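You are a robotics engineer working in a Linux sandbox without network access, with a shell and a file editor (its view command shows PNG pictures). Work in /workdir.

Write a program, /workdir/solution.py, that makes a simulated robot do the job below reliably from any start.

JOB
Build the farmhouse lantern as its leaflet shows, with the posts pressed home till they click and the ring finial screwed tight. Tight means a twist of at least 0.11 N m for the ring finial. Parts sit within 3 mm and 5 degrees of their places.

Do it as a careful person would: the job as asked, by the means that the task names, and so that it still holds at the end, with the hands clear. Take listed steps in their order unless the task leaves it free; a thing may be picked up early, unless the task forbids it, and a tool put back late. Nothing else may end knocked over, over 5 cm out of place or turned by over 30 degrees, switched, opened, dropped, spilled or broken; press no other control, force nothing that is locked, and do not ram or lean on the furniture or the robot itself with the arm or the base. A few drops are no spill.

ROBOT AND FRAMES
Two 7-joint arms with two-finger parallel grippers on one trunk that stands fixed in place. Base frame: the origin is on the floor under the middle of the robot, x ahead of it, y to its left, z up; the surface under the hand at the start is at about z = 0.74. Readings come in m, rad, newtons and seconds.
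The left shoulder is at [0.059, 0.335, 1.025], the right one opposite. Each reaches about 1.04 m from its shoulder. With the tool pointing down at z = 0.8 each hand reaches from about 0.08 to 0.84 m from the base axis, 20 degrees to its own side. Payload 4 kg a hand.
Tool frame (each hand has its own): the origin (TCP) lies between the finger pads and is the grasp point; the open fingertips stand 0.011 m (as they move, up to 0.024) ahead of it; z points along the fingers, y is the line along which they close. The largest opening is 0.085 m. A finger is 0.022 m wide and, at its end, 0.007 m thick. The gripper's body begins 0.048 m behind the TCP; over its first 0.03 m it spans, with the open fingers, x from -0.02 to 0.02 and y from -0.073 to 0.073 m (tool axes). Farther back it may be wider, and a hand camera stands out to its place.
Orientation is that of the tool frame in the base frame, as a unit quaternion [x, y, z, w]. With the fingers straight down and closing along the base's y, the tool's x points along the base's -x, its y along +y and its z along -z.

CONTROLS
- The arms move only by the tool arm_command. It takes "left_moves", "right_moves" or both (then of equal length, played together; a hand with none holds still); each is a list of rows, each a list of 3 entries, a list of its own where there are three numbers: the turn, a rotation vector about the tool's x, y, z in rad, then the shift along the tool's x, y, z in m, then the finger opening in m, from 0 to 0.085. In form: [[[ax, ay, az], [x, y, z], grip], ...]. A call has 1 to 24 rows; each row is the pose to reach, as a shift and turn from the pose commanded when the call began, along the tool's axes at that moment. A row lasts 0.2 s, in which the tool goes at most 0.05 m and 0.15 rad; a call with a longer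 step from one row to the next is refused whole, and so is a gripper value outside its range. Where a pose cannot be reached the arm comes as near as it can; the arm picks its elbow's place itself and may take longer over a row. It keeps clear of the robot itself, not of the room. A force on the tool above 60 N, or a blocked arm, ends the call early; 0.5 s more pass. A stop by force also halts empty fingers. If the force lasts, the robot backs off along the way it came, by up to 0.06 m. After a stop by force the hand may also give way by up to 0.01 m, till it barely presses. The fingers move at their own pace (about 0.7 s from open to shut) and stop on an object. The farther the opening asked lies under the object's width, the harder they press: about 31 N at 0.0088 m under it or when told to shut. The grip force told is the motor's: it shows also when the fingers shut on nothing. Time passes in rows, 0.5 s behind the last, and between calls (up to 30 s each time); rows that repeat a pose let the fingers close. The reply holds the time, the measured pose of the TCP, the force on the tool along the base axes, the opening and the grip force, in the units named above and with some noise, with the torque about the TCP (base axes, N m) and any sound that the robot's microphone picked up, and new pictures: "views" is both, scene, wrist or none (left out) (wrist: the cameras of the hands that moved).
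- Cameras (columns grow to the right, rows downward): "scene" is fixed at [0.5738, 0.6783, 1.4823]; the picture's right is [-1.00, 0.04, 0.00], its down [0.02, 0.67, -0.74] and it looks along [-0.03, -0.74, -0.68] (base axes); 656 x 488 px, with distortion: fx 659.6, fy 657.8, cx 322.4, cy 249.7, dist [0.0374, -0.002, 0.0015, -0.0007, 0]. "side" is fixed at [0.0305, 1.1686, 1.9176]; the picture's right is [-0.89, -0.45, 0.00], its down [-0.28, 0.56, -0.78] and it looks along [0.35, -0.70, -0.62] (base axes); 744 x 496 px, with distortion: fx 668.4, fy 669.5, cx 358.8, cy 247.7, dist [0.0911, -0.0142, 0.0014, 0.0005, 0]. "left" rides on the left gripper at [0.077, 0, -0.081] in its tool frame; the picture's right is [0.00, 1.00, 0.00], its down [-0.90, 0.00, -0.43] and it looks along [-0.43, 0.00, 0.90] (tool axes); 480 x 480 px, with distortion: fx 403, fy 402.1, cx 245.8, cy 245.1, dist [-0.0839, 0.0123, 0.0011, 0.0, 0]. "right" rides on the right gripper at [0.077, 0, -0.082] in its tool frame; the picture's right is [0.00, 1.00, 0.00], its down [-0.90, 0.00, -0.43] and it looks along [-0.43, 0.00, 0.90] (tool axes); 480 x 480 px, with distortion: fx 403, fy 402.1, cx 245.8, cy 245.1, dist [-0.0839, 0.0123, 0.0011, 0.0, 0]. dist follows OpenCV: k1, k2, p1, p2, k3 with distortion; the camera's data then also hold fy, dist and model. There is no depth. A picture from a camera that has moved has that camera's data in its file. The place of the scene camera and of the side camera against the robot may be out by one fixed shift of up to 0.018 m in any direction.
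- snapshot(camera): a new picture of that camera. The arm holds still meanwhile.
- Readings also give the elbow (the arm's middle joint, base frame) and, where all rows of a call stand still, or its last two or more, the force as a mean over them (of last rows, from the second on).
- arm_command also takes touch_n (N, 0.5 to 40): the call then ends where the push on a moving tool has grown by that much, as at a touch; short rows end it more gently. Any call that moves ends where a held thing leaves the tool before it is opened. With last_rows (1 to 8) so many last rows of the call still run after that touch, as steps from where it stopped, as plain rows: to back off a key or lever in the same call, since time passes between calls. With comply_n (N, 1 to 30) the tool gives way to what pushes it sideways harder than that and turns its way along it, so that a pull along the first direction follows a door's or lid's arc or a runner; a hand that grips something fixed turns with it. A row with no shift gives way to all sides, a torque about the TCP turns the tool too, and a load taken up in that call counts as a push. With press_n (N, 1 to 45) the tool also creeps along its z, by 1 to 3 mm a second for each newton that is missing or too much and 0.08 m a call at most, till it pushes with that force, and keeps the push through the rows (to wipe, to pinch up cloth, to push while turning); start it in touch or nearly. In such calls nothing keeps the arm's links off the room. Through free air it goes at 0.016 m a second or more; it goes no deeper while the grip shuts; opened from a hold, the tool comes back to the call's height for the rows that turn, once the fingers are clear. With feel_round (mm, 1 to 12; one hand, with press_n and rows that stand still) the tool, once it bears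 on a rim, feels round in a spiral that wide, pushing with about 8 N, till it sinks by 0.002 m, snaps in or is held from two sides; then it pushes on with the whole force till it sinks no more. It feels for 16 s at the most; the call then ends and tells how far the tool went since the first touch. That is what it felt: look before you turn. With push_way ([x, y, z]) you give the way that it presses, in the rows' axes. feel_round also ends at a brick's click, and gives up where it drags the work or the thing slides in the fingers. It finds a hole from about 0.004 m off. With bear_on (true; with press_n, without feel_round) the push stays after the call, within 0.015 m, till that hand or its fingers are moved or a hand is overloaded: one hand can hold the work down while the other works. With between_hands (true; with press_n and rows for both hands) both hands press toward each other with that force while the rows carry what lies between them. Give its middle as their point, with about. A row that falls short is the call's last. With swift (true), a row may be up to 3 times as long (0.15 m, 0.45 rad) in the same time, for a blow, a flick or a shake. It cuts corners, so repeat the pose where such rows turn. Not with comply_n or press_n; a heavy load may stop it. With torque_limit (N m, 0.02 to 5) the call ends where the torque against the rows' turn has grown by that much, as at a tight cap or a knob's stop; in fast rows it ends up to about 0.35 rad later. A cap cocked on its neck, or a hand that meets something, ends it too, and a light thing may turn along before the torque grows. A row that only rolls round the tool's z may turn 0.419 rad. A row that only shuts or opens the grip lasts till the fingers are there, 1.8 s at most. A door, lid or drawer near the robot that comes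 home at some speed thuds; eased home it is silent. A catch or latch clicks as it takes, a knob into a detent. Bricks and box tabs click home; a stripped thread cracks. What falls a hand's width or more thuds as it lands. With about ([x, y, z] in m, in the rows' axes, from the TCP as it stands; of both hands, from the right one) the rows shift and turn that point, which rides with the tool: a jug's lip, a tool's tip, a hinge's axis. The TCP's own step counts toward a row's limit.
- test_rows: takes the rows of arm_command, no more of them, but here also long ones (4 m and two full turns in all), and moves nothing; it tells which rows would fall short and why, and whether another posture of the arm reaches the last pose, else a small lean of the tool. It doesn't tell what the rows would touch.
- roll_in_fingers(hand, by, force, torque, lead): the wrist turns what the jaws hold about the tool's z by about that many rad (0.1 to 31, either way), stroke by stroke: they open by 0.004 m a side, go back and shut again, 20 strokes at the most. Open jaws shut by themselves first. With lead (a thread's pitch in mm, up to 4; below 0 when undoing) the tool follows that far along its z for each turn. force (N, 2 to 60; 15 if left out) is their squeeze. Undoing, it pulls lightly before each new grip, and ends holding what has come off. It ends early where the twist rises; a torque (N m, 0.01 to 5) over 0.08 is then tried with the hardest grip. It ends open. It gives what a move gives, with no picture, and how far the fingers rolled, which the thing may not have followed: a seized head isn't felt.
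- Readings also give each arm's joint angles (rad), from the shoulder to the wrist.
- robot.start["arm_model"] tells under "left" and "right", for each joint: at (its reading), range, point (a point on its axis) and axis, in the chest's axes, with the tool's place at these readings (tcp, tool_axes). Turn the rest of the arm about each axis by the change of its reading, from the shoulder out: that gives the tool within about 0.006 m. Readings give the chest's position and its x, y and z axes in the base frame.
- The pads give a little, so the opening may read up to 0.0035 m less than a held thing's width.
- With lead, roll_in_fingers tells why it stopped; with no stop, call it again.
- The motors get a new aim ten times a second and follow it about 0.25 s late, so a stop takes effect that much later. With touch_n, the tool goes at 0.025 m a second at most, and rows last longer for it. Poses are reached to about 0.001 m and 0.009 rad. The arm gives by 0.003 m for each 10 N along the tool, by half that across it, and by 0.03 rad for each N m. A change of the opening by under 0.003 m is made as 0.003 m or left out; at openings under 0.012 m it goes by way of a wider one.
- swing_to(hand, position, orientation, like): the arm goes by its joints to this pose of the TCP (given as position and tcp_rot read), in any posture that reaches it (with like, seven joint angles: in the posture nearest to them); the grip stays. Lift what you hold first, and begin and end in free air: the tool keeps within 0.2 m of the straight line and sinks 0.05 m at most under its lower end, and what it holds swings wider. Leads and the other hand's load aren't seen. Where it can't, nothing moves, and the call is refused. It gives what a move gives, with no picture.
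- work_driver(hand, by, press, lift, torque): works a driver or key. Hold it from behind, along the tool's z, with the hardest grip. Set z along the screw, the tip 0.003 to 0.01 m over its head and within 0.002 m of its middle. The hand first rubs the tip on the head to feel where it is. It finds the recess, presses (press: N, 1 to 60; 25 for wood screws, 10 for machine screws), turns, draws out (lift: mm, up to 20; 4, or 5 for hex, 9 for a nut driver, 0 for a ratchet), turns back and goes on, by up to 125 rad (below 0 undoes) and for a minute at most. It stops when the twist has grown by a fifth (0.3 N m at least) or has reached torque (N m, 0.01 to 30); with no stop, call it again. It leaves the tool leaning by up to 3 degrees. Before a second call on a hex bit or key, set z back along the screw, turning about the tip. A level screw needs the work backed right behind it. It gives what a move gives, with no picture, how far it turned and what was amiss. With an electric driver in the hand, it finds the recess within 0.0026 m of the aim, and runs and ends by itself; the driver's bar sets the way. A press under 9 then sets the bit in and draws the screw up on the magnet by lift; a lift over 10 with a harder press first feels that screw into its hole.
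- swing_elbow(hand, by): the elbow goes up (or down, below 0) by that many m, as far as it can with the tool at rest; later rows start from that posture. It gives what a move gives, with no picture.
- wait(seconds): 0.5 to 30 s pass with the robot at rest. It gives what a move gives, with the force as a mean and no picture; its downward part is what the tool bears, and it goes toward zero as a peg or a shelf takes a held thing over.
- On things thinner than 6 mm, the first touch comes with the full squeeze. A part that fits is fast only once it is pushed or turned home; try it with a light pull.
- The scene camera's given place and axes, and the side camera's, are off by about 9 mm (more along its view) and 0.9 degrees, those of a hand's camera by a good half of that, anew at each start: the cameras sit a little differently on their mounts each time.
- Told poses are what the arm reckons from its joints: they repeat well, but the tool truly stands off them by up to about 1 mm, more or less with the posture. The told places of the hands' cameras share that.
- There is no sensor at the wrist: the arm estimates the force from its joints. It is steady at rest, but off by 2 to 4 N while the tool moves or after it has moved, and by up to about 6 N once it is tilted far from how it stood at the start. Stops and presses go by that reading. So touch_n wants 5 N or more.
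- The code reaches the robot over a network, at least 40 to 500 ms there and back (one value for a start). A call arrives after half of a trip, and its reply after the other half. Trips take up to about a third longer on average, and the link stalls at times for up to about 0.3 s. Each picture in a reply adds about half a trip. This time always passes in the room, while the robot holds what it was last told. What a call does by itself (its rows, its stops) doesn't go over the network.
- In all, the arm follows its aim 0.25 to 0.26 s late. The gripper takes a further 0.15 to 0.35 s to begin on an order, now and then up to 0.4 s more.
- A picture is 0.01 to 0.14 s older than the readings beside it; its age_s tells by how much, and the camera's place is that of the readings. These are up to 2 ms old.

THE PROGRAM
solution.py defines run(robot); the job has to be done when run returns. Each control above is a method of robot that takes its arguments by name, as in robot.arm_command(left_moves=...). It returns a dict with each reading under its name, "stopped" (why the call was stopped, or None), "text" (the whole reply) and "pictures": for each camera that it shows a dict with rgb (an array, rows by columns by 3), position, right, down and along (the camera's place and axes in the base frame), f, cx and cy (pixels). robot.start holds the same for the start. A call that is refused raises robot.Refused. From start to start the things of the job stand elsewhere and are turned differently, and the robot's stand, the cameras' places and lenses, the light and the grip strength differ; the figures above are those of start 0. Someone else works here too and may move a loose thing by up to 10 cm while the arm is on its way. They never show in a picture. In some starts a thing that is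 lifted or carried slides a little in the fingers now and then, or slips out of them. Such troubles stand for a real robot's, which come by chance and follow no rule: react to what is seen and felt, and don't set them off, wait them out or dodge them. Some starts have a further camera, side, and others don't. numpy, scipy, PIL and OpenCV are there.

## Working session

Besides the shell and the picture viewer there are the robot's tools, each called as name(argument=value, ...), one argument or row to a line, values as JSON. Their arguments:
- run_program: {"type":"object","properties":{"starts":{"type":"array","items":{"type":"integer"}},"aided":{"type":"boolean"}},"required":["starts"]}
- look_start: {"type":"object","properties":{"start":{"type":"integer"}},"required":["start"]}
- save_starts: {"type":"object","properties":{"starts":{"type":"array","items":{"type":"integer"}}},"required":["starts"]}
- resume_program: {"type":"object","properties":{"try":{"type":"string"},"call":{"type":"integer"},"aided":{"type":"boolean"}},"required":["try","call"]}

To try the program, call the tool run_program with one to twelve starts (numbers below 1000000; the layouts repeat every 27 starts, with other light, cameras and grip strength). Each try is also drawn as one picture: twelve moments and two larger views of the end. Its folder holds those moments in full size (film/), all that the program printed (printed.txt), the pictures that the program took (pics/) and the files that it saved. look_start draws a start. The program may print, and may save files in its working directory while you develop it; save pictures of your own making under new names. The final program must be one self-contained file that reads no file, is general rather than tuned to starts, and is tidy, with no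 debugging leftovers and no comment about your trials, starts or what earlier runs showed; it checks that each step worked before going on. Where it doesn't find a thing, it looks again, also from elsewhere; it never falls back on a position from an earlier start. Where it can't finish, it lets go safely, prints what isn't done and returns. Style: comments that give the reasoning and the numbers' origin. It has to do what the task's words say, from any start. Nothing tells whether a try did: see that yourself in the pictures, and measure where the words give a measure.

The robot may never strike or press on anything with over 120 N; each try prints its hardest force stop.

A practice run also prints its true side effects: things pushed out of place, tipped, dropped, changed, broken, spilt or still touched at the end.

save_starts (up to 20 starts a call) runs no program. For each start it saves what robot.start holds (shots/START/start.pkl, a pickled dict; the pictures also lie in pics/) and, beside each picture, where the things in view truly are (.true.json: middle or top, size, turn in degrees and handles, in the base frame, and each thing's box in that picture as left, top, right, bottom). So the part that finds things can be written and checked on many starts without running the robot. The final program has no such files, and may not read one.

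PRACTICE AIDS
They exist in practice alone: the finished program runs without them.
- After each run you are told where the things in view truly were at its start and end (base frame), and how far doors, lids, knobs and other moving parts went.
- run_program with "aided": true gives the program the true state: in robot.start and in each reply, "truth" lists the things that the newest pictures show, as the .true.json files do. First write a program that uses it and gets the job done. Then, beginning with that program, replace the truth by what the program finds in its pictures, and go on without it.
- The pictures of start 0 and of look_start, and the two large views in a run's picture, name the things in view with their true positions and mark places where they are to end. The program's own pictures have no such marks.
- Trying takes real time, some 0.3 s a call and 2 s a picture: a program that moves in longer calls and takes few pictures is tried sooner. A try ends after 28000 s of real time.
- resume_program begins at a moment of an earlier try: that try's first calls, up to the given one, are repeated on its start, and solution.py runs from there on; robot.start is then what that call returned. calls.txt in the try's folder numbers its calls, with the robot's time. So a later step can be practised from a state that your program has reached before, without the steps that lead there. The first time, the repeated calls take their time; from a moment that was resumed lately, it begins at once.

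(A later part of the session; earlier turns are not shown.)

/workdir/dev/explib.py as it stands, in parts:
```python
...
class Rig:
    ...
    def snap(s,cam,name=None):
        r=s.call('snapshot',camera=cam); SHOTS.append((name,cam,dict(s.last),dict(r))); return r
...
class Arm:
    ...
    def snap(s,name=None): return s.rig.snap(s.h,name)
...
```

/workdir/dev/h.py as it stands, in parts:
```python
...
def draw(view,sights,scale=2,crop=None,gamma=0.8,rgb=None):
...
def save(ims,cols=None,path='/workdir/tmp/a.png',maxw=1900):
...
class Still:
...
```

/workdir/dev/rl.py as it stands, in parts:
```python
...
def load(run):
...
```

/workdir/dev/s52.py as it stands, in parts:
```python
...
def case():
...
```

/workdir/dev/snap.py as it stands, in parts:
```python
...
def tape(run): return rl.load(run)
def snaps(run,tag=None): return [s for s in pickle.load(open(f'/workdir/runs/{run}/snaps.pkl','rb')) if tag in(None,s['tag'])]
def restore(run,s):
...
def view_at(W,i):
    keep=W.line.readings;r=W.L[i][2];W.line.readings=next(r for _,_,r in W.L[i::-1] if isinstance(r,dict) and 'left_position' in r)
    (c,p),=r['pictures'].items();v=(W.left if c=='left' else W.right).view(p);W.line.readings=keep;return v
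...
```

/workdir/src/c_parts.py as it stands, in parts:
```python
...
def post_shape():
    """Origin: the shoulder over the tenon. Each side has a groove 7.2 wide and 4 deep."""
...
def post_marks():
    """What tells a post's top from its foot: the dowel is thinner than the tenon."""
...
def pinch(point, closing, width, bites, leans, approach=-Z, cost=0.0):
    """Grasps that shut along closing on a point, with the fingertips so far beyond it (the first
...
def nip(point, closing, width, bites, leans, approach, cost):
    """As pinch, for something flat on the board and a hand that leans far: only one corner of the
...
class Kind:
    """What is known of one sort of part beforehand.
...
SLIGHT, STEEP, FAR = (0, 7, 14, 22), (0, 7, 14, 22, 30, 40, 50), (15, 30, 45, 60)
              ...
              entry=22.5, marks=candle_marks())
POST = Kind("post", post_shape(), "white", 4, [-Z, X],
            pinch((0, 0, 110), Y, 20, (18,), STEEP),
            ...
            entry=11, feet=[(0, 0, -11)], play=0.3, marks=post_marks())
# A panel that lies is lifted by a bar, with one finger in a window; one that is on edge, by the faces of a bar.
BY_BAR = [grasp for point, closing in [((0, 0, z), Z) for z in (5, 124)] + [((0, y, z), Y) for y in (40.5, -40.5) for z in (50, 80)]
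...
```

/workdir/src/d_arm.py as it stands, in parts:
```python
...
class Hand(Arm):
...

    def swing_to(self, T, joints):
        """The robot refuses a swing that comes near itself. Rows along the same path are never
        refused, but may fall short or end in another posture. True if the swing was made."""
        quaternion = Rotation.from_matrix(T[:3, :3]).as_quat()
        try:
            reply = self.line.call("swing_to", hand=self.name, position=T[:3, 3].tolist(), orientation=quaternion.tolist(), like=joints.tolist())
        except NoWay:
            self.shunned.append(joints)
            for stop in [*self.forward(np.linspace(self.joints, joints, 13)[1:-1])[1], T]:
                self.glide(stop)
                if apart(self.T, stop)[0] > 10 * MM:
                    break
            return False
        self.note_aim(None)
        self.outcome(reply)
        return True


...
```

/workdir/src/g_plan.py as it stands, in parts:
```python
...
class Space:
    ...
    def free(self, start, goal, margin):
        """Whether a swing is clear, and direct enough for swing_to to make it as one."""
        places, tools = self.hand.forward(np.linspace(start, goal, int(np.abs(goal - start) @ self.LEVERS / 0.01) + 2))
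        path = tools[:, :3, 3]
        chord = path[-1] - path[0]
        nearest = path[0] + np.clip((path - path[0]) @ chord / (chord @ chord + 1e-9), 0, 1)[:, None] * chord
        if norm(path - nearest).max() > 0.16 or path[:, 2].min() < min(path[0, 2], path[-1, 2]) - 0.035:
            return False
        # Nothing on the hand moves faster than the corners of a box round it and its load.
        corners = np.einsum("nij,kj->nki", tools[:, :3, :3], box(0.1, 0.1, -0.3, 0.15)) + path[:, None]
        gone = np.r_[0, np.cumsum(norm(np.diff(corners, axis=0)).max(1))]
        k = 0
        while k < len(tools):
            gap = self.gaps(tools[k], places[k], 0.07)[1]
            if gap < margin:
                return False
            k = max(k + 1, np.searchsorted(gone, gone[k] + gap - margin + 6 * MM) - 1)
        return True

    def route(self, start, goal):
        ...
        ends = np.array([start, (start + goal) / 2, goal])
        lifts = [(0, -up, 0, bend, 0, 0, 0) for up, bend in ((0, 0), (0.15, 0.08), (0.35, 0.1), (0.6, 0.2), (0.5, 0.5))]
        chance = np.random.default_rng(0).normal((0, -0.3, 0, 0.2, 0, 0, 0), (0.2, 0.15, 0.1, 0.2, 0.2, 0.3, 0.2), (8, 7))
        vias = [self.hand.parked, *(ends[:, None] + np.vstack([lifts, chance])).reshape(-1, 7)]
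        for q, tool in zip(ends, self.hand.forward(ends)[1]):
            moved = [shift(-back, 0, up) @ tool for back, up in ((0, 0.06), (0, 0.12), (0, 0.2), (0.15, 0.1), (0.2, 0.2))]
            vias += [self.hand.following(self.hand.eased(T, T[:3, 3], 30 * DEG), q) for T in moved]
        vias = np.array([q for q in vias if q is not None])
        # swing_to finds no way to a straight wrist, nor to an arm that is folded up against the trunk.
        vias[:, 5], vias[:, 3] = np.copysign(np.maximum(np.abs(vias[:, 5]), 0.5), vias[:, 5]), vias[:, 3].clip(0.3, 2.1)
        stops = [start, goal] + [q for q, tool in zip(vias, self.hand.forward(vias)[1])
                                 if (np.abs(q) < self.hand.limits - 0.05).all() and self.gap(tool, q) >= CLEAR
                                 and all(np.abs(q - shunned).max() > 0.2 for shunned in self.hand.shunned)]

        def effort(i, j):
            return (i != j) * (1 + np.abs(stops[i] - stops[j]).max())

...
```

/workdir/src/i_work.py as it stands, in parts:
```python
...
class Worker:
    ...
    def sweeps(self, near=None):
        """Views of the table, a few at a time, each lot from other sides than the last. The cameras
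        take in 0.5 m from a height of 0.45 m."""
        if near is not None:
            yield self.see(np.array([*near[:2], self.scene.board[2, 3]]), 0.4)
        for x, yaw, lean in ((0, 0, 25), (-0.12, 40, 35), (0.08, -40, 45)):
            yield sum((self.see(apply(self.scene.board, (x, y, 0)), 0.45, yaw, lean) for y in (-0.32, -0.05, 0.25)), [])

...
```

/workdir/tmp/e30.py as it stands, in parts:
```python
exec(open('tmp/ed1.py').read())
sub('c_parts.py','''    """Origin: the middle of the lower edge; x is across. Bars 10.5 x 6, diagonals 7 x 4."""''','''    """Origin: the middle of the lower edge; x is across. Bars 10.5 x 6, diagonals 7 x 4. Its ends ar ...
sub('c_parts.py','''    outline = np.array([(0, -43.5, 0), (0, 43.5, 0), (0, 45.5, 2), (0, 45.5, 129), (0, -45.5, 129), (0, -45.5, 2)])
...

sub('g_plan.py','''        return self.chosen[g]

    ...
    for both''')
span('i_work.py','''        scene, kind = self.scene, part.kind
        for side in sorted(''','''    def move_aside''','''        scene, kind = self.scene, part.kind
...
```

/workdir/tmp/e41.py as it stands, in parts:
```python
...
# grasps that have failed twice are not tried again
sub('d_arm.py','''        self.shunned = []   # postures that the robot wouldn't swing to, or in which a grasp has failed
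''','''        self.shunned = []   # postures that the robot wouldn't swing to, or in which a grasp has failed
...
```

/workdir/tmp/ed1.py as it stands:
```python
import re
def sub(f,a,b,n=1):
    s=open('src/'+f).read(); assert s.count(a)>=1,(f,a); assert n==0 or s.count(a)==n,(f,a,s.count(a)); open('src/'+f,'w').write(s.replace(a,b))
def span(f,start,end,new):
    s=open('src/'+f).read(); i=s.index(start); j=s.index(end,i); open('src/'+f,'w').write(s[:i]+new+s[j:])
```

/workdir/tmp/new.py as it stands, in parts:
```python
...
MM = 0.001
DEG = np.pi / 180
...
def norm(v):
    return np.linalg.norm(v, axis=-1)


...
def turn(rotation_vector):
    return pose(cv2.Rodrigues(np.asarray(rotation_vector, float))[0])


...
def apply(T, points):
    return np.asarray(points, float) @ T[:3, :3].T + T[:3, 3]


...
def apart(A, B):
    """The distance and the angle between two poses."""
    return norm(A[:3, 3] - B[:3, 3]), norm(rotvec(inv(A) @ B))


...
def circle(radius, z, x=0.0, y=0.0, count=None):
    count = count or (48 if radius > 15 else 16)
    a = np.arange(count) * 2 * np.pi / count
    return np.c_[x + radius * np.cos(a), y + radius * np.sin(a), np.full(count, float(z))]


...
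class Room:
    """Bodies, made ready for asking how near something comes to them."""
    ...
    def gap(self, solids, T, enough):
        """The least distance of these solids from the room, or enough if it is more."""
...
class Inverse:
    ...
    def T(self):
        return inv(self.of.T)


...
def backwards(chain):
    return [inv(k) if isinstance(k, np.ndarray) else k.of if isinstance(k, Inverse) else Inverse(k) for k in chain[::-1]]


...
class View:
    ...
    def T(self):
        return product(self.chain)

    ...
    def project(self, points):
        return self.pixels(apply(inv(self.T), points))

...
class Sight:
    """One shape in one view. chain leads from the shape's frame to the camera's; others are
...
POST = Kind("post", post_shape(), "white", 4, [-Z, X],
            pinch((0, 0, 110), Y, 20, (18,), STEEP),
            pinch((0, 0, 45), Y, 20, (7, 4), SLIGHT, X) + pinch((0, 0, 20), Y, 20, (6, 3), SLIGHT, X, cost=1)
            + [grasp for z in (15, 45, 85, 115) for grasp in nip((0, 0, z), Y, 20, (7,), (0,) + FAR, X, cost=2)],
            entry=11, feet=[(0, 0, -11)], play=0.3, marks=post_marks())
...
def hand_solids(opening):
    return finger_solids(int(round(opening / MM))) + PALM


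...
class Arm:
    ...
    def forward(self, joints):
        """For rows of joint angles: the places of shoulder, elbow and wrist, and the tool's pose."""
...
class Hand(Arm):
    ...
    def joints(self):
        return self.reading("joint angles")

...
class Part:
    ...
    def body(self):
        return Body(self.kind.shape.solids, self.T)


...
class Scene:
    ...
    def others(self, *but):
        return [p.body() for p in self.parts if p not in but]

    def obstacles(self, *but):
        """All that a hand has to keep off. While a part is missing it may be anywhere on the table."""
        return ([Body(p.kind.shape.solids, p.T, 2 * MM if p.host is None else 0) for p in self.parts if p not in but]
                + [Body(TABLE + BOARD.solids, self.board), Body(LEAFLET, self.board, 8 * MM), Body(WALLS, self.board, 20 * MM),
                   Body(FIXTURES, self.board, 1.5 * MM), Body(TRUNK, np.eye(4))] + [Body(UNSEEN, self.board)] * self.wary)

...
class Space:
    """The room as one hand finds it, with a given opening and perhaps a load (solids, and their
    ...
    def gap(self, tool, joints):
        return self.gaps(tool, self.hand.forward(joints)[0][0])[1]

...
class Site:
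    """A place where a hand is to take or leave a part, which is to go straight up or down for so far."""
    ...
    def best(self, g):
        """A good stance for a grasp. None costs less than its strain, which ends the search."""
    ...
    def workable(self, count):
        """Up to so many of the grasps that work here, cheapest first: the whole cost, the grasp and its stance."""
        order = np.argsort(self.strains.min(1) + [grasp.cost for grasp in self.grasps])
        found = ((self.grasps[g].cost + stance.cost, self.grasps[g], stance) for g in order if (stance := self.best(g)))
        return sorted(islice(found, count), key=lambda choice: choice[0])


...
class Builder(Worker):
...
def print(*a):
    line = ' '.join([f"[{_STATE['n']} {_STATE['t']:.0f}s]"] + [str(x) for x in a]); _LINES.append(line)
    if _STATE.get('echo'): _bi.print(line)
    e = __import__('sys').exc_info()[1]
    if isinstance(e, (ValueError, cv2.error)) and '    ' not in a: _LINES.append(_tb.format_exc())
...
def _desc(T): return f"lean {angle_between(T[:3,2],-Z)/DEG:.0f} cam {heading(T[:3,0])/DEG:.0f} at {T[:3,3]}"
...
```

```bash
cd /workdir && cat > dev/s62.py <<'E'
exec(open('/workdir/dev/snap.py').read())
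W=Builder(Still(tape('030_start241')[0][2]));h=W.right;rows=[]
for f in glob.glob('/workdir/runs/032_*/sw.pkl'):
    R=pickle.load(open(f,'rb'))
    for r in R:
        r['d']=np.abs(r['like']-r['q0']).max();r['ex']=r['dt']-2.884*np.abs(r['q1']-r['q0']).max()
        p=h.forward(np.linspace(r['q0'],r['like'],30))[1][:,:3,3];ch=p[-1]-p[0]
        r['dev']=norm(p-p[0]-np.clip((p-p[0])@ch/(ch@ch+1e-9),0,1)[:,None]*ch).max();r['sink']=min(p[0,2],p[-1,2])-p[:,2].min();r['len']=norm(ch)
    m=np.median([r['ex'] for r in R if r['ok']])
    for r in R: r['ex']-=m
    rows+=R
for d in (0.3,0.5,0.7,0.9,1.2):
    s=[r for r in rows if abs(r['d']-d)<0.01];print(d,len(s),'refused',sum(not r['ok'] for r in s),np.percentile([r['ex'] for r in s if r['ok']],[0,50,90,97,100]),'dev',np.percentile([r['dev'] for r in s],[50,90,100]),'off',np.percentile([np.abs(r['q1']-r['like']).max() for r in s if r['ok']],[50,95,100]))
np.set_printoptions(precision=1,floatmode='fixed')
for r in sorted([r for r in rows if r['ex']>0.25 or not r['ok']],key=lambda r:r['dev']): print(r['ok'],f"{r['ex']:.1f} dev {r['dev']:.3f} sink {r['sink']:.3f} len {r['len']:.2f}",r['q0'],r['like']-r['q0'])
print(np.sort([round(r['dev'],2) for r in rows if r['ex']<0.2])[-40:].tolist())
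E
OMP_NUM_THREADS=1 python3 dev/s62.py
```

```text
0.3 77 refused 0 [-0.152 -0.012  0.68   0.795  0.809] dev [0.013 0.026 0.035] off [0.021 0.08  0.256]
0.5 90 refused 0 [-0.172  0.02   0.701  0.732  0.826] dev [0.025 0.055 0.08 ] off [0.023 0.08  0.2  ]
0.7 83 refused 0 [-0.175 -0.003  0.098  0.439  0.758] dev [0.039 0.068 0.111] off [0.03  0.106 0.383]
0.9 47 refused 0 [-0.166 -0.028  0.11   0.151  0.732] dev [0.047 0.076 0.105] off [0.021 0.153 0.298]
1.2 26 refused 2 [-0.116 -0.009  0.568  0.863  1.078] dev [0.078 0.133 0.138] off [0.05  0.134 0.169]
True 0.8 dev 0.002 sink 0.000 len 0.07 [ 0.5 -0.2 -0.1  1.8 -0.4  0.3  0.1] [ 0.1  0.1 -0.1 -0.3  0.3  0.3 -0.3]
True 0.7 dev 0.003 sink 0.000 len 0.14 [ 0.5  0.0  0.1  0.9  0.6  1.8 -0.4] [-0.1 -0.1  0.0  0.5  0.5 -0.5 -0.5]
True 0.7 dev 0.006 sink 0.000 len 0.10 [ 0.6  0.8 -0.0  1.2  1.3  1.7 -0.8] [-0.0 -0.2  0.1  0.3 -0.3 -0.3  0.3]
True 0.8 dev 0.006 sink 0.000 len 0.13 [-0.8  0.4 -0.7  1.9 -1.4  0.2  1.1] [ 0.0 -0.1  0.1  0.3 -0.3  0.3  0.3]
True 0.8 dev 0.010 sink 0.000 len 0.21 [-0.4  0.0 -0.5  2.2  1.3 -0.1  0.5] [-0.3  0.1 -0.2 -0.3  0.3  0.3 -0.3]
True 0.7 dev 0.013 sink 0.000 len 0.23 [ 0.0  0.2  0.0  2.1  1.5 -0.5 -2.1] [-0.2  0.2 -0.0 -0.3 -0.3  0.3  0.3]
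True 0.3 dev 0.013 sink 0.000 len 0.11 [-0.3  0.2 -0.5  2.0 -1.2 -0.3 -0.2] [ 0.3  0.3  0.1 -0.3 -0.3 -0.3 -0.3]
True 0.8 dev 0.014 sink 0.000 len 0.13 [ 0.4  0.5 -0.3  1.5 -0.8  1.0 -0.2] [-0.1  0.4  0.2 -0.5 -0.5  0.5  0.5]
True 0.7 dev 0.014 sink 0.000 len 0.12 [ 0.4 -0.4 -0.0  1.7  1.3  1.0 -1.8] [ 0.0  0.0 -0.2 -0.5 -0.5  0.5  0.5]
True 0.7 dev 0.014 sink 0.000 len 0.02 [ 0.1  0.4 -0.5  1.7 -0.9  0.9  0.3] [ 0.2  0.2  0.0 -0.5  0.5  0.5 -0.5]
True 0.7 dev 0.015 sink 0.000 len 0.21 [-0.3  0.2 -0.5  1.7 -1.2  1.1 -0.8] [-0.3 -0.2  0.2 -0.3  0.3  0.3 -0.3]
True 0.7 dev 0.017 sink 0.000 len 0.27 [0.6 0.0 0.1 1.3 0.4 1.1 0.5] [ 0.0 -0.2 -0.1 -0.3  0.3  0.3  0.3]
True 0.7 dev 0.018 sink 0.000 len 0.17 [ 0.4  0.2 -0.6  1.6 -0.1  0.5  0.1] [ 0.1  0.1  0.4 -0.5 -0.5  0.5 -0.5]
True 0.7 dev 0.019 sink 0.000 len 0.19 [ 0.5 -0.3  0.2  1.5  0.2  0.9  1.3] [-0.1  0.1 -0.2  0.5  0.5 -0.5  0.5]
True 0.8 dev 0.020 sink 0.000 len 0.29 [ 0.3 -0.0  0.4  1.7 -0.9  0.9 -0.7] [ 0.1 -0.2  0.1 -0.3  0.3 -0.3 -0.3]
True 0.7 dev 0.020 sink 0.000 len 0.31 [-0.1  0.1 -0.3  1.7 -0.9  0.3  0.3] [ 0.1 -0.1 -0.1  0.3 -0.3  0.3  0.3]
True 0.7 dev 0.024 sink 0.000 len 0.32 [-0.1  0.4 -0.5  1.6  1.0  1.0 -1.6] [ 0.3 -0.3  0.0  0.5 -0.5 -0.5 -0.5]
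True 0.8 dev 0.027 sink 0.000 len 0.30 [-0.6  0.1 -0.3  2.0 -1.5  0.8 -0.5] [ 0.2  0.0 -0.3 -0.3  0.3  0.3 -0.3]
True 0.7 dev 0.028 sink 0.000 len 0.24 [-0.1  0.2 -0.2  1.0 -0.4  1.6  1.3] [-0.3  0.3 -0.3  0.7 -0.7 -0.7  0.7]
True 0.7 dev 0.033 sink 0.000 len 0.27 [ 0.3 -0.1 -0.4  1.3  0.8  1.6 -0.3] [-0.2  0.0  0.4 -0.5 -0.5 -0.5  0.5]
True 0.7 dev 0.047 sink 0.000 len 0.39 [-0.3 -0.1 -0.0  1.8  0.0  1.3  0.0] [ 0.1  0.5 -0.4 -0.5  0.5 -0.5 -0.5]
True 0.7 dev 0.048 sink 0.000 len 0.45 [ 0.3  0.2 -0.1  2.0  0.6  0.7 -1.5] [ 0.2  0.0  0.1 -0.5 -0.5 -0.5  0.5]
True 0.8 dev 0.051 sink 0.000 len 0.39 [ 0.5  0.2  0.5  2.2 -1.9  0.3  1.6] [ 0.1  0.2 -0.3 -0.5  0.5  0.5 -0.5]
True 0.8 dev 0.053 sink 0.000 len 0.38 [-0.1  0.4 -0.1  1.8  1.0  0.3  0.0] [ 0.3 -0.3  0.1 -0.7 -0.7  0.7  0.7]
True 0.7 dev 0.053 sink 0.000 len 0.45 [ 0.1  0.1 -0.2  1.5 -0.0  1.0 -0.6] [-0.2 -0.4  0.0 -0.5  0.5  0.5 -0.5]
True 0.7 dev 0.055 sink 0.000 len 0.42 [ 0.3  0.1  0.2  2.1 -0.6  1.0 -2.1] [-0.2 -0.4  0.2 -0.5 -0.5  0.5  0.5]
True 0.8 dev 0.060 sink 0.000 len 0.34 [ 0.6  0.2 -0.3  1.0 -0.1  0.6 -0.3] [ 0.0 -0.4 -0.1  1.2 -1.2 -1.2 -1.2]
True 0.6 dev 0.061 sink 0.000 len 0.49 [ 0.5  0.1 -0.1  1.5  1.1  0.2 -1.0] [-0.2  0.1 -0.1  0.5 -0.5  0.5 -0.5]
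True 0.7 dev 0.073 sink 0.000 len 0.52 [ 0.3 -0.2 -0.2  1.1  0.8  1.6  0.8] [-0.0  0.4 -0.3  0.5 -0.5 -0.5 -0.5]
True 0.6 dev 0.074 sink 0.025 len 0.53 [ 0.5  0.7  0.1  1.5  1.0  1.4 -1.9] [ 0.3  0.1  0.1 -0.7 -0.7 -0.7  0.7]
True 0.7 dev 0.091 sink 0.000 len 0.42 [ 0.5  0.7  0.1  1.3 -1.0  1.2  0.6] [-0.1 -0.5  0.4  0.9 -0.9 -0.9  0.9]
True 1.1 dev 0.096 sink 0.000 len 0.35 [ 0.2 -0.1  0.0  0.8  0.3  1.0  0.2] [-0.1 -0.1  0.1  1.2  1.2 -1.2 -1.2]
True 0.6 dev 0.102 sink 0.000 len 0.21 [-0.2  0.5 -0.6  1.0  0.2  1.1 -0.8] [-0.2 -0.5  0.1  1.2  1.2 -1.2  1.2]
True 0.6 dev 0.102 sink 0.000 len 0.60 [ 0.6  0.1 -0.3  1.8  0.1  0.9  0.1] [-0.4 -0.4  0.0 -0.7  0.7  0.7  0.7]
False -0.8 dev 0.110 sink 0.000 len 0.32 [-0.2 -0.2 -0.3  1.0  0.2  1.5 -1.6] [-0.1  0.0 -0.1  1.2  1.2 -1.2  1.2]
False -0.8 dev 0.116 sink 0.000 len 0.43 [-0.3 -0.2 -0.2  1.0 -0.2  1.5 -0.2] [ 0.3  0.2  0.1  1.2  1.2 -1.2  1.2]
True 0.4 dev 0.138 sink 0.000 len 0.61 [ 0.0  0.3 -0.6  1.9  0.2  0.1  0.5] [-0.2 -0.3  0.3 -1.2 -1.2  1.2 -1.2]
[0.06, 0.06, 0.06, 0.06, 0.06, 0.06, 0.06, 0.06, 0.06, 0.07, 0.07, 0.07, 0.07, 0.07, 0.07, 0.07, 0.07, 0.07, 0.07, 0.08, 0.08, 0.08, 0.08, 0.09, 0.09, 0.09, 0.1, 0.1, 0.1, 0.1, 0.1, 0.11, 0.11, 0.11, 0.11, 0.12, 0.12, 0.13, 0.14, 0.14]
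```

```bash
cd /workdir && cat > tmp/e31.py <<'E'
exec(open('tmp/ed1.py').read())
span('d_arm.py','''    def swing_to(self, T, joints):''','''        quaternion =''','''    def stages(self, goal):
        """Postures on the straight way of the joints, so close that the tool bulges by 30 mm at most
        between two. None has a straight wrist, whose two rolls a pose doesn't tell apart."""
        start = self.joints
        for count in range(int(np.abs(goal - start).max() / 0.9) + 1, 9):
            places = self.forward(np.linspace(start, goal, 2 * count + 1))[1][:, :3, 3]
            if norm(places[1::2] - (places[:-1:2] + places[2::2]) / 2).max() < 30 * MM:
                break
        stops = np.linspace(start, goal, count + 1)[1:-1]
        if start[5] * goal[5] < 0:
            bends = np.copysign(np.maximum(np.abs(stops[:, 5]), 0.15), stops[:, 5])
            stops = start + np.outer(np.clip((bends - start[5]) / (goal[5] - start[5]), 0, 1), goal - start)
        return stops

    def swing_to(self, T, joints):
        """Where a swing would bulge by 90 mm or more, the robot may choose a way of its own, blind to
        the room; so go in stages. True if all of them were made."""
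        return all(self.swing(self.forward(stop)[1][0], stop) for stop in self.stages(joints)) and self.swing(T, joints)

    def swing(self, T, joints):
        """The robot refuses a swing that comes near itself. Rows along the same path are never
        refused, but may fall short or end in another posture. True if the swing was made."""
''')
sub('g_plan.py','"""Whether a swing is clear, and direct enough for swing_to to make it as one."""','"""Whether a swing is clear, and direct enough to stay within the part of the room that is known."""')
sub('g_plan.py','# swing_to finds no way to a straight wrist, nor to an arm that is folded up against the trunk.','# No stop has a straight wrist, or the arm folded up against the trunk.')
E
python3 tmp/e31.py; dev/lg 030_start250 196 232 200; python3 - <<'E'
import pickle
L=pickle.load(open('/workdir/runs/030_start250/log.pkl','rb'))
for i,(n,kw,r) in enumerate(L):
    if n=='snapshot' and 200<i<360:
        t=r['truth'];t=t['things'] if isinstance(t,dict) else t
        for k in t:
            if k['name']=='corner post' and k['centre'][0]<0.4: print(i,k['centre'],k.get('box'),end=' | ')
E
```

```text
[197 453s] refine_askew post edges 0.85 colour [0.81 1.  ] moved [-0.01 -0.01 -0.06  0.43 -0.07  0.1 ] vs truth [-0.9 -0.2 -1.8] tilt 0.0/0
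[199 456s] refine_askew post edges 0.86 colour [0.73 0.98] moved [-0.06 -0.05  0.28  0.19 -0.05  0.28] vs truth [-0.8 -0.2 -1.5] tilt 0.1/0
[201 460s] take width 20.0 in hand [ 0.   -0.06  0.    0.17  0.   -0.24]
[204 464s] post 2: FORCED DROP of the post at 0.03 [0.53 0.02 0.87]
[206 469s] swing_to right stopped (right hand): the held thing left the tool ['heard: thud'] F [0.1, -1.6, -1.2]
[206 469s] post 2: stopped (right hand): the held thing left the tool; the commanded pose is now the measured one
[213 493s] follow_lantern True vs truth [-0.6 -0.4 -0.4] tilt 0.0/0 0.1s
[213 493s] gauge_free post False agree 0.08 lantern 0.90 base [ 0.05  0.19 -0.29  0.27] error [0. 0. 0. 0. 0. 0.] vs truth [  -0.7 -104.5   -0.4] tilt 0.0/0
[215 497s] strays post 3 views 8s colour 0.71 edges 0.77 at [0.72 0.02 0.83] tilt 0 vs truth [-0.6 -0.6 -0.6] tilt 0.3/0
[215 497s] seek post 2 17.7s [0.72 0.02 0.83] tilt 0 vs truth [-0.9 -0.8 -1.6] tilt 0.0/0; [0.59 0.02 0.83] tilt 0 vs truth [-0.1 -0.5 -1.6] tilt 0.1/0
[215 497s] strays post 3 views 0s 
[215 497s] seek post 0 1.3s 
[221 527s] strays post 6 views 18s colour 0.32 edges 0.55 at [0.72 0.16 0.77] tilt 86 vs truth [ -1.3 133.7 -61. ] tilt 86.0/0
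[221 527s] seek post 0 25.5s 
[221 527s] strays post 6 views 19s colour 0.32 edges 0.55 at [0.72 0.16 0.77] tilt 86 vs truth [ -1.3 133.7 -61. ] tilt 86.0/0
[221 527s] seek post 0 27.2s 
[227 572s] strays post 9 views 32s colour 0.35 edges 0.52 at [0.72 0.16 0.77] tilt 70 vs truth [ -2.9 137.7 -64. ] tilt 69.9/0
[227 572s] seek post 0 42.4s 
[227 572s] strays post 9 views 30s colour 0.35 edges 0.52 at [0.72 0.16 0.77] tilt 70 vs truth [ -2.9 137.7 -64. ] tilt 69.9/0
[227 572s] seek post 0 40.9s 
210 [0.293, -0.421, 0.75] None | 213 [0.293, -0.421, 0.75] None | 215 [0.293, -0.421, 0.75] None | 217 [0.293, -0.421, 0.75] None | 219 [0.293, -0.421, 0.75] None | 221 [0.293, -0.421, 0.75] None | 223 [0.293, -0.421, 0.75] None | 225 [0.293, -0.421, 0.75] None | 227 [0.293, -0.421, 0.75] None | 230 [0.293, -0.421, 0.75] None | 233 [0.293, -0.421, 0.75] None | 235 [0.293, -0.421, 0.75] None | 238 [0.293, -0.421, 0.75] None | 241 [0.293, -0.421, 0.75] None | 244 [0.293, -0.421, 0.75] None | 247 [0.293, -0.421, 0.75] None | 252 [0.293, -0.421, 0.75] None | 254 [0.293, -0.421, 0.75] None | 256 [0.293, -0.421, 0.75] None | 261 [0.293, -0.421, 0.75] None | 262 [0.293, -0.421, 0.75] None | 265 [0.293, -0.421, 0.75] None | 266 [0.293, -0.421, 0.75] None | 269 [0.293, -0.421, 0.75] None | 270 [0.293, -0.421, 0.75] None | 273 [0.293, -0.421, 0.75] None | 274 [0.293, -0.421, 0.75] None | 277 [0.293, -0.421, 0.75] None | 278 [0.293, -0.421, 0.75] None | 292 [0.293, -0.421, 0.75] None | 294 [0.293, -0.421, 0.75] None | 296 [0.293, -0.421, 0.75] None | 301 [0.293, -0.421, 0.75] None | 302 [0.293, -0.421, 0.75] None | 305 [0.293, -0.421, 0.75] None | 306 [0.293, -0.421, 0.75] None | 309 [0.293, -0.421, 0.75] None | 310 [0.293, -0.421, 0.75] None | 313 [0.293, -0.421, 0.75] None | 314 [0.293, -0.421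, 0.75] None | 327 [0.293, -0.421, 0.75] None | 330 [0.293, -0.421, 0.75] None | 333 [0.293, -0.421, 0.75] None | 335 [0.293, -0.421, 0.75] None | 337 [0.293, -0.421, 0.75] None | 339 [0.293, -0.421, 0.75] None | 341 [0.293, -0.421, 0.75] None | 343 [0.293, -0.421, 0.75] None | 345 [0.293, -0.421, 0.75] None | 348 [0.293, -0.421, 0.75] None | 351 [0.293, -0.421, 0.75] None | 353 [0.293, -0.421, 0.75] None | 355 [0.293, -0.421, 0.75] None | 358 [0.293, -0.421, 0.75] None | 
```

```bash
cd /workdir && cat > dev/s63.py <<'E'
exec(open('/workdir/dev/snap.py').read())
run='030_start250';s=[s for s in snaps(run,'recover') if s['n']>=320][0];W=restore(run,s);P=np.array([0.293,-0.421,0.75])
idx=[i for i in range(s['n'],354) if W.L[i][0]=='snapshot'];V=[view_at(W,i) for i in idx]
print(W.scene.board[:3,3],[(i,np.round(v.project(P)).tolist()) for i,v in zip(idx,V)])
ims=[]
for v in V[2:]:
    im=v.picture['rgb'].copy();cv2.circle(im,tuple(np.clip(v.project(P),-50,530).astype(int).tolist()),30,(255,0,0),2);ims.append(im)
save(ims,5,maxw=1400)
E
python3 dev/s63.py
```

```text
[ 0.629 -0.166  0.748] [(327, [578.0, 276.0]), (330, [148.0, 708.0]), (333, [639.0, 618.0]), (335, [190.0, 529.0]), (337, [417.0, 527.0]), (339, [648.0, 511.0]), (341, [72.0, 357.0]), (343, [262.0, 526.0]), (345, [492.0, 713.0]), (348, [484.0, 622.0]), (351, [647.0, 412.0]), (353, [760.0, 240.0])]
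```

View /workdir/tmp/a.png

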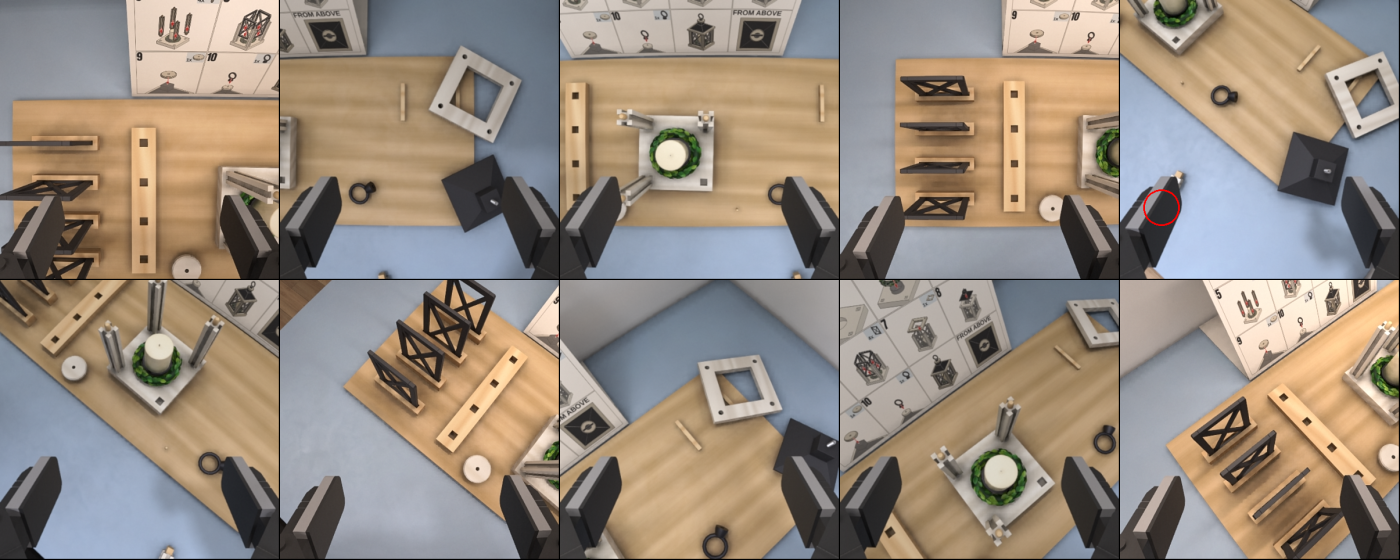

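```bash
cd /workdir && python3 - <<'E'
exec(open('tmp/ed1.py').read())
sub('i_work.py','((0, 0, 25), (-0.12, 40, 35), (0.08, -40, 45))','((0, 0, 25), (-0.27, 0, 10), (-0.12, 40, 35), (0.08, -40, 45))')
E
cat > dev/s64.py <<'E'
exec(open('/workdir/dev/snap.py').read())
run='030_start264';s=snaps(run,'aside')[-1] if 0 else [s for s in snaps(run,'aside') if s['n']>255][0];W=restore(run,s);p=W.part
idx=[i for i in range(s['n'],0,-1) if W.L[i][0]=='snapshot'][:2];V=[view_at(W,i) for i in idx]
print(p.T,W.scene.wary,W.scene.base.T[:3,3])
save([draw(v,[Sight(v,POST.shape,backwards(v.chain)+[p.T],W.scene.others(p))],1) for v in V])
for h in W.hands:
    site=Site(h,POST,POST.lifts,p.T,20*MM,W.scene.obstacles(p));best=[]
    for g,gr in enumerate(POST.lifts):
        for k in range(4):
            if np.isfinite(site.strains[g,k]): best.append((round(Space(h,site.within,gr.width+7*MM).gap(site.tools[g,k],site.joints[g,k])/MM,1),np.round(gr.T[:3,3]/MM).tolist(),_desc(site.tools[g,k])))
    for b in sorted(best,reverse=True)[:3]: print(h.name,*b)
E
python3 dev/s64.py
```

```text
[[ 0.     0.128 -0.992  0.611]
 [ 0.    -0.992 -0.128  0.082]
 [-1.    -0.    -0.     0.758]
 [ 0.     0.     0.     1.   ]] False [ 0.61  -0.015  0.772]
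left -0.2 [-18.0, 0.0, 22.0] lean 7 cam 7 at [0.589 0.079 0.776]
left -0.2 [-18.0, 0.0, 22.0] lean 7 cam -173 at [0.589 0.079 0.776]
left -0.2 [-21.0, 0.0, 23.0] lean 7 cam 7 at [0.588 0.079 0.779]
right -0.2 [-18.0, 0.0, 22.0] lean 7 cam 7 at [0.589 0.079 0.776]
right -0.2 [-18.0, 0.0, 22.0] lean 7 cam -173 at [0.589 0.079 0.776]
right -0.2 [-21.0, 0.0, 23.0] lean 7 cam 7 at [0.588 0.079 0.779]
```

View /workdir/tmp/a.png

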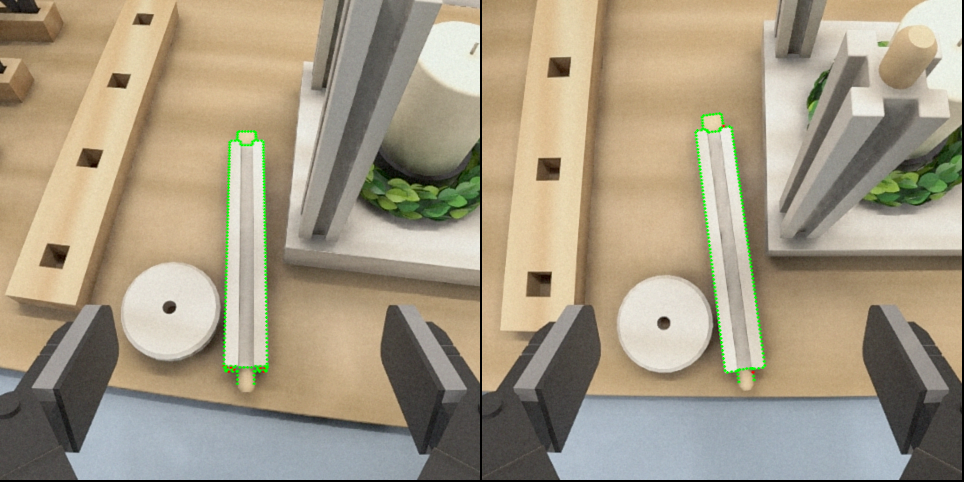

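```bash
cd /workdir && python3 - <<'E'
exec(open('tmp/ed1.py').read())
span('c_parts.py','POST = Kind("post"','# A panel that lies','''# A post that lies close beside something is lifted by an end, or with the hand tipped sideways: it rolls to suit the pads.
BY_SHAFT = [grasp for z in (15, 45, 85, 115) for grasp in nip((0, 0, z), Y, 20, (7,), (0,) + FAR, X, cost=2)]
TIPPED = [grasp for z in (5, 35, 65, 95, 125) for tip in (turn(Z * 12 * DEG), turn(Z * -12 * DEG))
          for grasp in nip((0, 0, z), apply(tip, Y), 20, (4,), (0, 20), apply(tip, X), cost=4)]
POST = Kind("post", post_shape(), "white", 4, [-Z, X],
            pinch((0, 0, 110), Y, 20, (18,), STEEP),
            pinch((0, 0, 45), Y, 20, (7, 4), SLIGHT, X) + pinch((0, 0, 20), Y, 20, (6, 3), SLIGHT, X, cost=1) + BY_SHAFT + TIPPED,
            entry=11, feet=[(0, 0, -11)], play=0.3, marks=post_marks())
''')
E
sed -i 's/^    for b in sorted(best,reverse=True)\[:3\].*/    print(h.name,[(round(c,1),_desc(s.T@g.T)) for c,g,s in site.workable(3)])/' dev/s64.py; python3 dev/s64.py | tail -2; cat dev/s52.py
```

```text
left []
right []
exec(open('/workdir/dev/lay.py').read())
rng=np.random.default_rng(int(sys.argv[2]));kind={k.name.split()[-1]:k for k in KINDS.values()}[sys.argv[1]]
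W=Builder(Still(START))
ORDER=[(HOLDER,shift(0,0,-.012)),(WREATH,np.eye(4)),(CANDLE,shift(0,0,-.008))]+[(POST,shift(x*MM,y*MM,0)) for x,y in CORNERS]+[(PANEL,turn(s*DEG*Z)@shift(PITCH*MM*X)) for s in (0,-90,90,180)]+[(FRAME,shift(0,0,.13)),(ROOF,shift(0,0,.134)),(DISC,shift(0,0,.2)),(FINIAL,np.eye(4))]
def case():
    while True:
        k=rng.integers(27);sc=world(k);n=rng.choice([i for i,(kk,_) in enumerate(ORDER) if kk is kind])
        for kk,T in ORDER[:n]:
            p=sc.loose(kk)[rng.integers(len(sc.loose(kk)))];p.host=sc.base;p.local=T
        p=sc.loose(kind)[0];rest=kind.rests[-1] if kind is not ROOF else kind.rests[0]
        at=sc.base.T[:3,3]+[rng.uniform(-.2,.2),rng.uniform(-.3,.3),0]
        p.local=sc.resting(kind,upright(at,rng.uniform(0,6.3))@rest@shift(-kind.shape.middle))
        if kind is DISC: p.local=raised(p.local,-8*MM)
        if Room(sc.others(p)+[Body(FIXTURES,sc.board),Body(LEAFLET,sc.board),Body([Solid(box(68,68,-24,130))],sc.base.T)]).gap(kind.shape.solids,p.T,0.1)>0: return k,sc,p
def liftable(sc,p):
    sites=[Site(h,kind,kind.lifts,p.T,20*MM,sc.obstacles(p)) for h in W.hands]
    return any(s.best(g) for g in range(len(kind.lifts)) for s in sites)
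if __name__=='__main__':
    bad=[];N=int(sys.argv[3]);t=time.time()
    for i in range(N):
        k,sc,p=case()
        if not liftable(sc,p): bad.append(np.round((p.middle-sc.base.T[:3,3])[:2]*1000).astype(int).tolist()+[round(sc.base.T[0,3],2)])
    print(kind.name,len(bad),'of',N,round(time.time()-t),'s',sorted(bad))
```

```bash
cd /workdir && cat > tmp/t.py <<'E'
exec(open('/workdir/dev/s64.py').read().split('idx=')[0])
h=W.left;G=TIPPED;site=Site(h,POST,G,p.T,20*MM,W.scene.obstacles(p));B=W.scene.obstacles(p);out=[]
for g,gr in enumerate(G):
    for k in range(4):
        if np.isfinite(site.strains[g,k]) and site.tools[g,k][2,2]<-0.5:
            gaps=[Room([b]).gap(hand_solids(gr.width+7*MM),site.tools[g,k],0.05) for b in B+[p.body()]];j=int(np.argmin(gaps))
            out.append((round(gaps[j]/MM,1),j,np.round(gr.T[:3,3]/MM).tolist(),np.round(site.tools[g,k][:3,2],2).tolist()))
print([q.kind.name for q in W.scene.parts if q is not p])
for o in sorted(out,reverse=True)[:12]: print(o)
E
python3 tmp/t.py
```

```text
['base', 'top frame', 'roof', 'wreath', 'panel', 'panel', 'post', 'post', 'post', 'candle holder', 'disc', 'ring finial', 'panel', 'panel', 'candle']
(np.float64(-0.2), 0, [-19.0, -4.0, 5.0], [0.03, -0.21, -0.98])
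(np.float64(-0.2), 0, [-19.0, -4.0, 5.0], [0.03, -0.21, -0.98])
(np.float64(-2.5), 7, [-22.0, -5.0, 68.0], [0.36, -0.15, -0.92])
(np.float64(-2.6), 0, [-22.0, -5.0, 32.0], [-0.31, -0.24, -0.92])
(np.float64(-2.7), 0, [-22.0, -5.0, 32.0], [-0.31, -0.24, -0.92])
(np.float64(-2.9), 7, [-22.0, -5.0, 68.0], [0.36, -0.15, -0.92])
(np.float64(-3.8), 10, [-22.0, 5.0, 128.0], [0.31, 0.24, -0.92])
(np.float64(-3.8), 10, [-22.0, 5.0, 128.0], [0.31, 0.24, -0.92])
(np.float64(-3.9), 6, [-22.0, -5.0, 2.0], [-0.31, -0.24, -0.92])
(np.float64(-3.9), 6, [-22.0, -5.0, 2.0], [-0.31, -0.24, -0.92])
(np.float64(-4.0), 0, [-19.0, -4.0, 35.0], [0.03, -0.21, -0.98])
(np.float64(-4.0), 0, [-19.0, -4.0, 35.0], [0.03, -0.21, -0.98])
```

```bash
cd /workdir && python3 - <<'E'
exec(open('tmp/ed1.py').read())
sub('c_parts.py','''POST = Kind("post"''','''BY_END = [grasp for z, width in ((-13, 11.5), (143, 8)) for grasp in pinch((0, 0, z), Y, width, (4,), (0, 10), X, cost=4)]
POST = Kind("post"''')
sub('c_parts.py',' + BY_SHAFT + TIPPED,','\n            + BY_SHAFT + TIPPED + BY_END,')
E
python3 dev/s64.py | tail -2; cat > tmp/t.py <<'E'
import sys;sys.argv=['','post',sys.argv[1],'0']
exec(open('/workdir/dev/s52.py').read().split("if __name__=='__main__':\n    bad")[0].replace("open('/workdir/dev/lay.py').read()","open('/workdir/dev/lay.py').read().split('if __name__')[0]"))
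import collections;C=collections.Counter()
def ok(sc,p,G): return any(Site(h,kind,G,p.T,20*MM,sc.obstacles(p)).workable(1) for h in W.hands)
old=[g for g in kind.lifts if g not in TIPPED+BY_END];t=time.time();n=0
while time.time()-t<150:
    k,sc,p=case();n+=1
    if not ok(sc,p,old): C[('tipped' if ok(sc,p,TIPPED) else '-','end' if ok(sc,p,BY_END) else '-')]+=1
print(n,C)
E
export OMP_NUM_THREADS=1; python3 tmp/t.py 1 & python3 tmp/t.py 2; wait
```

```text
left [(np.float64(5.5), 'lean 10 cam 7 at [0.62  0.083 0.778]'), (np.float64(7.7), 'lean 0 cam 7 at [0.624 0.084 0.778]'), (np.float64(9.1), 'lean 0 cam 7 at [0.469 0.064 0.778]')]
right [(np.float64(5.4), 'lean 10 cam 7 at [0.466 0.063 0.778]'), (np.float64(5.5), 'lean 10 cam 7 at [0.62  0.083 0.778]'), (np.float64(9.1), 'lean 0 cam 7 at [0.469 0.064 0.778]')]
1267 Counter({('-', '-'): 41, ('tipped', '-'): 22, ('tipped', 'end'): 8, ('-', 'end'): 3})
1228 Counter({('-', '-'): 31, ('tipped', '-'): 24, ('tipped', 'end'): 10, ('-', 'end'): 8})
```

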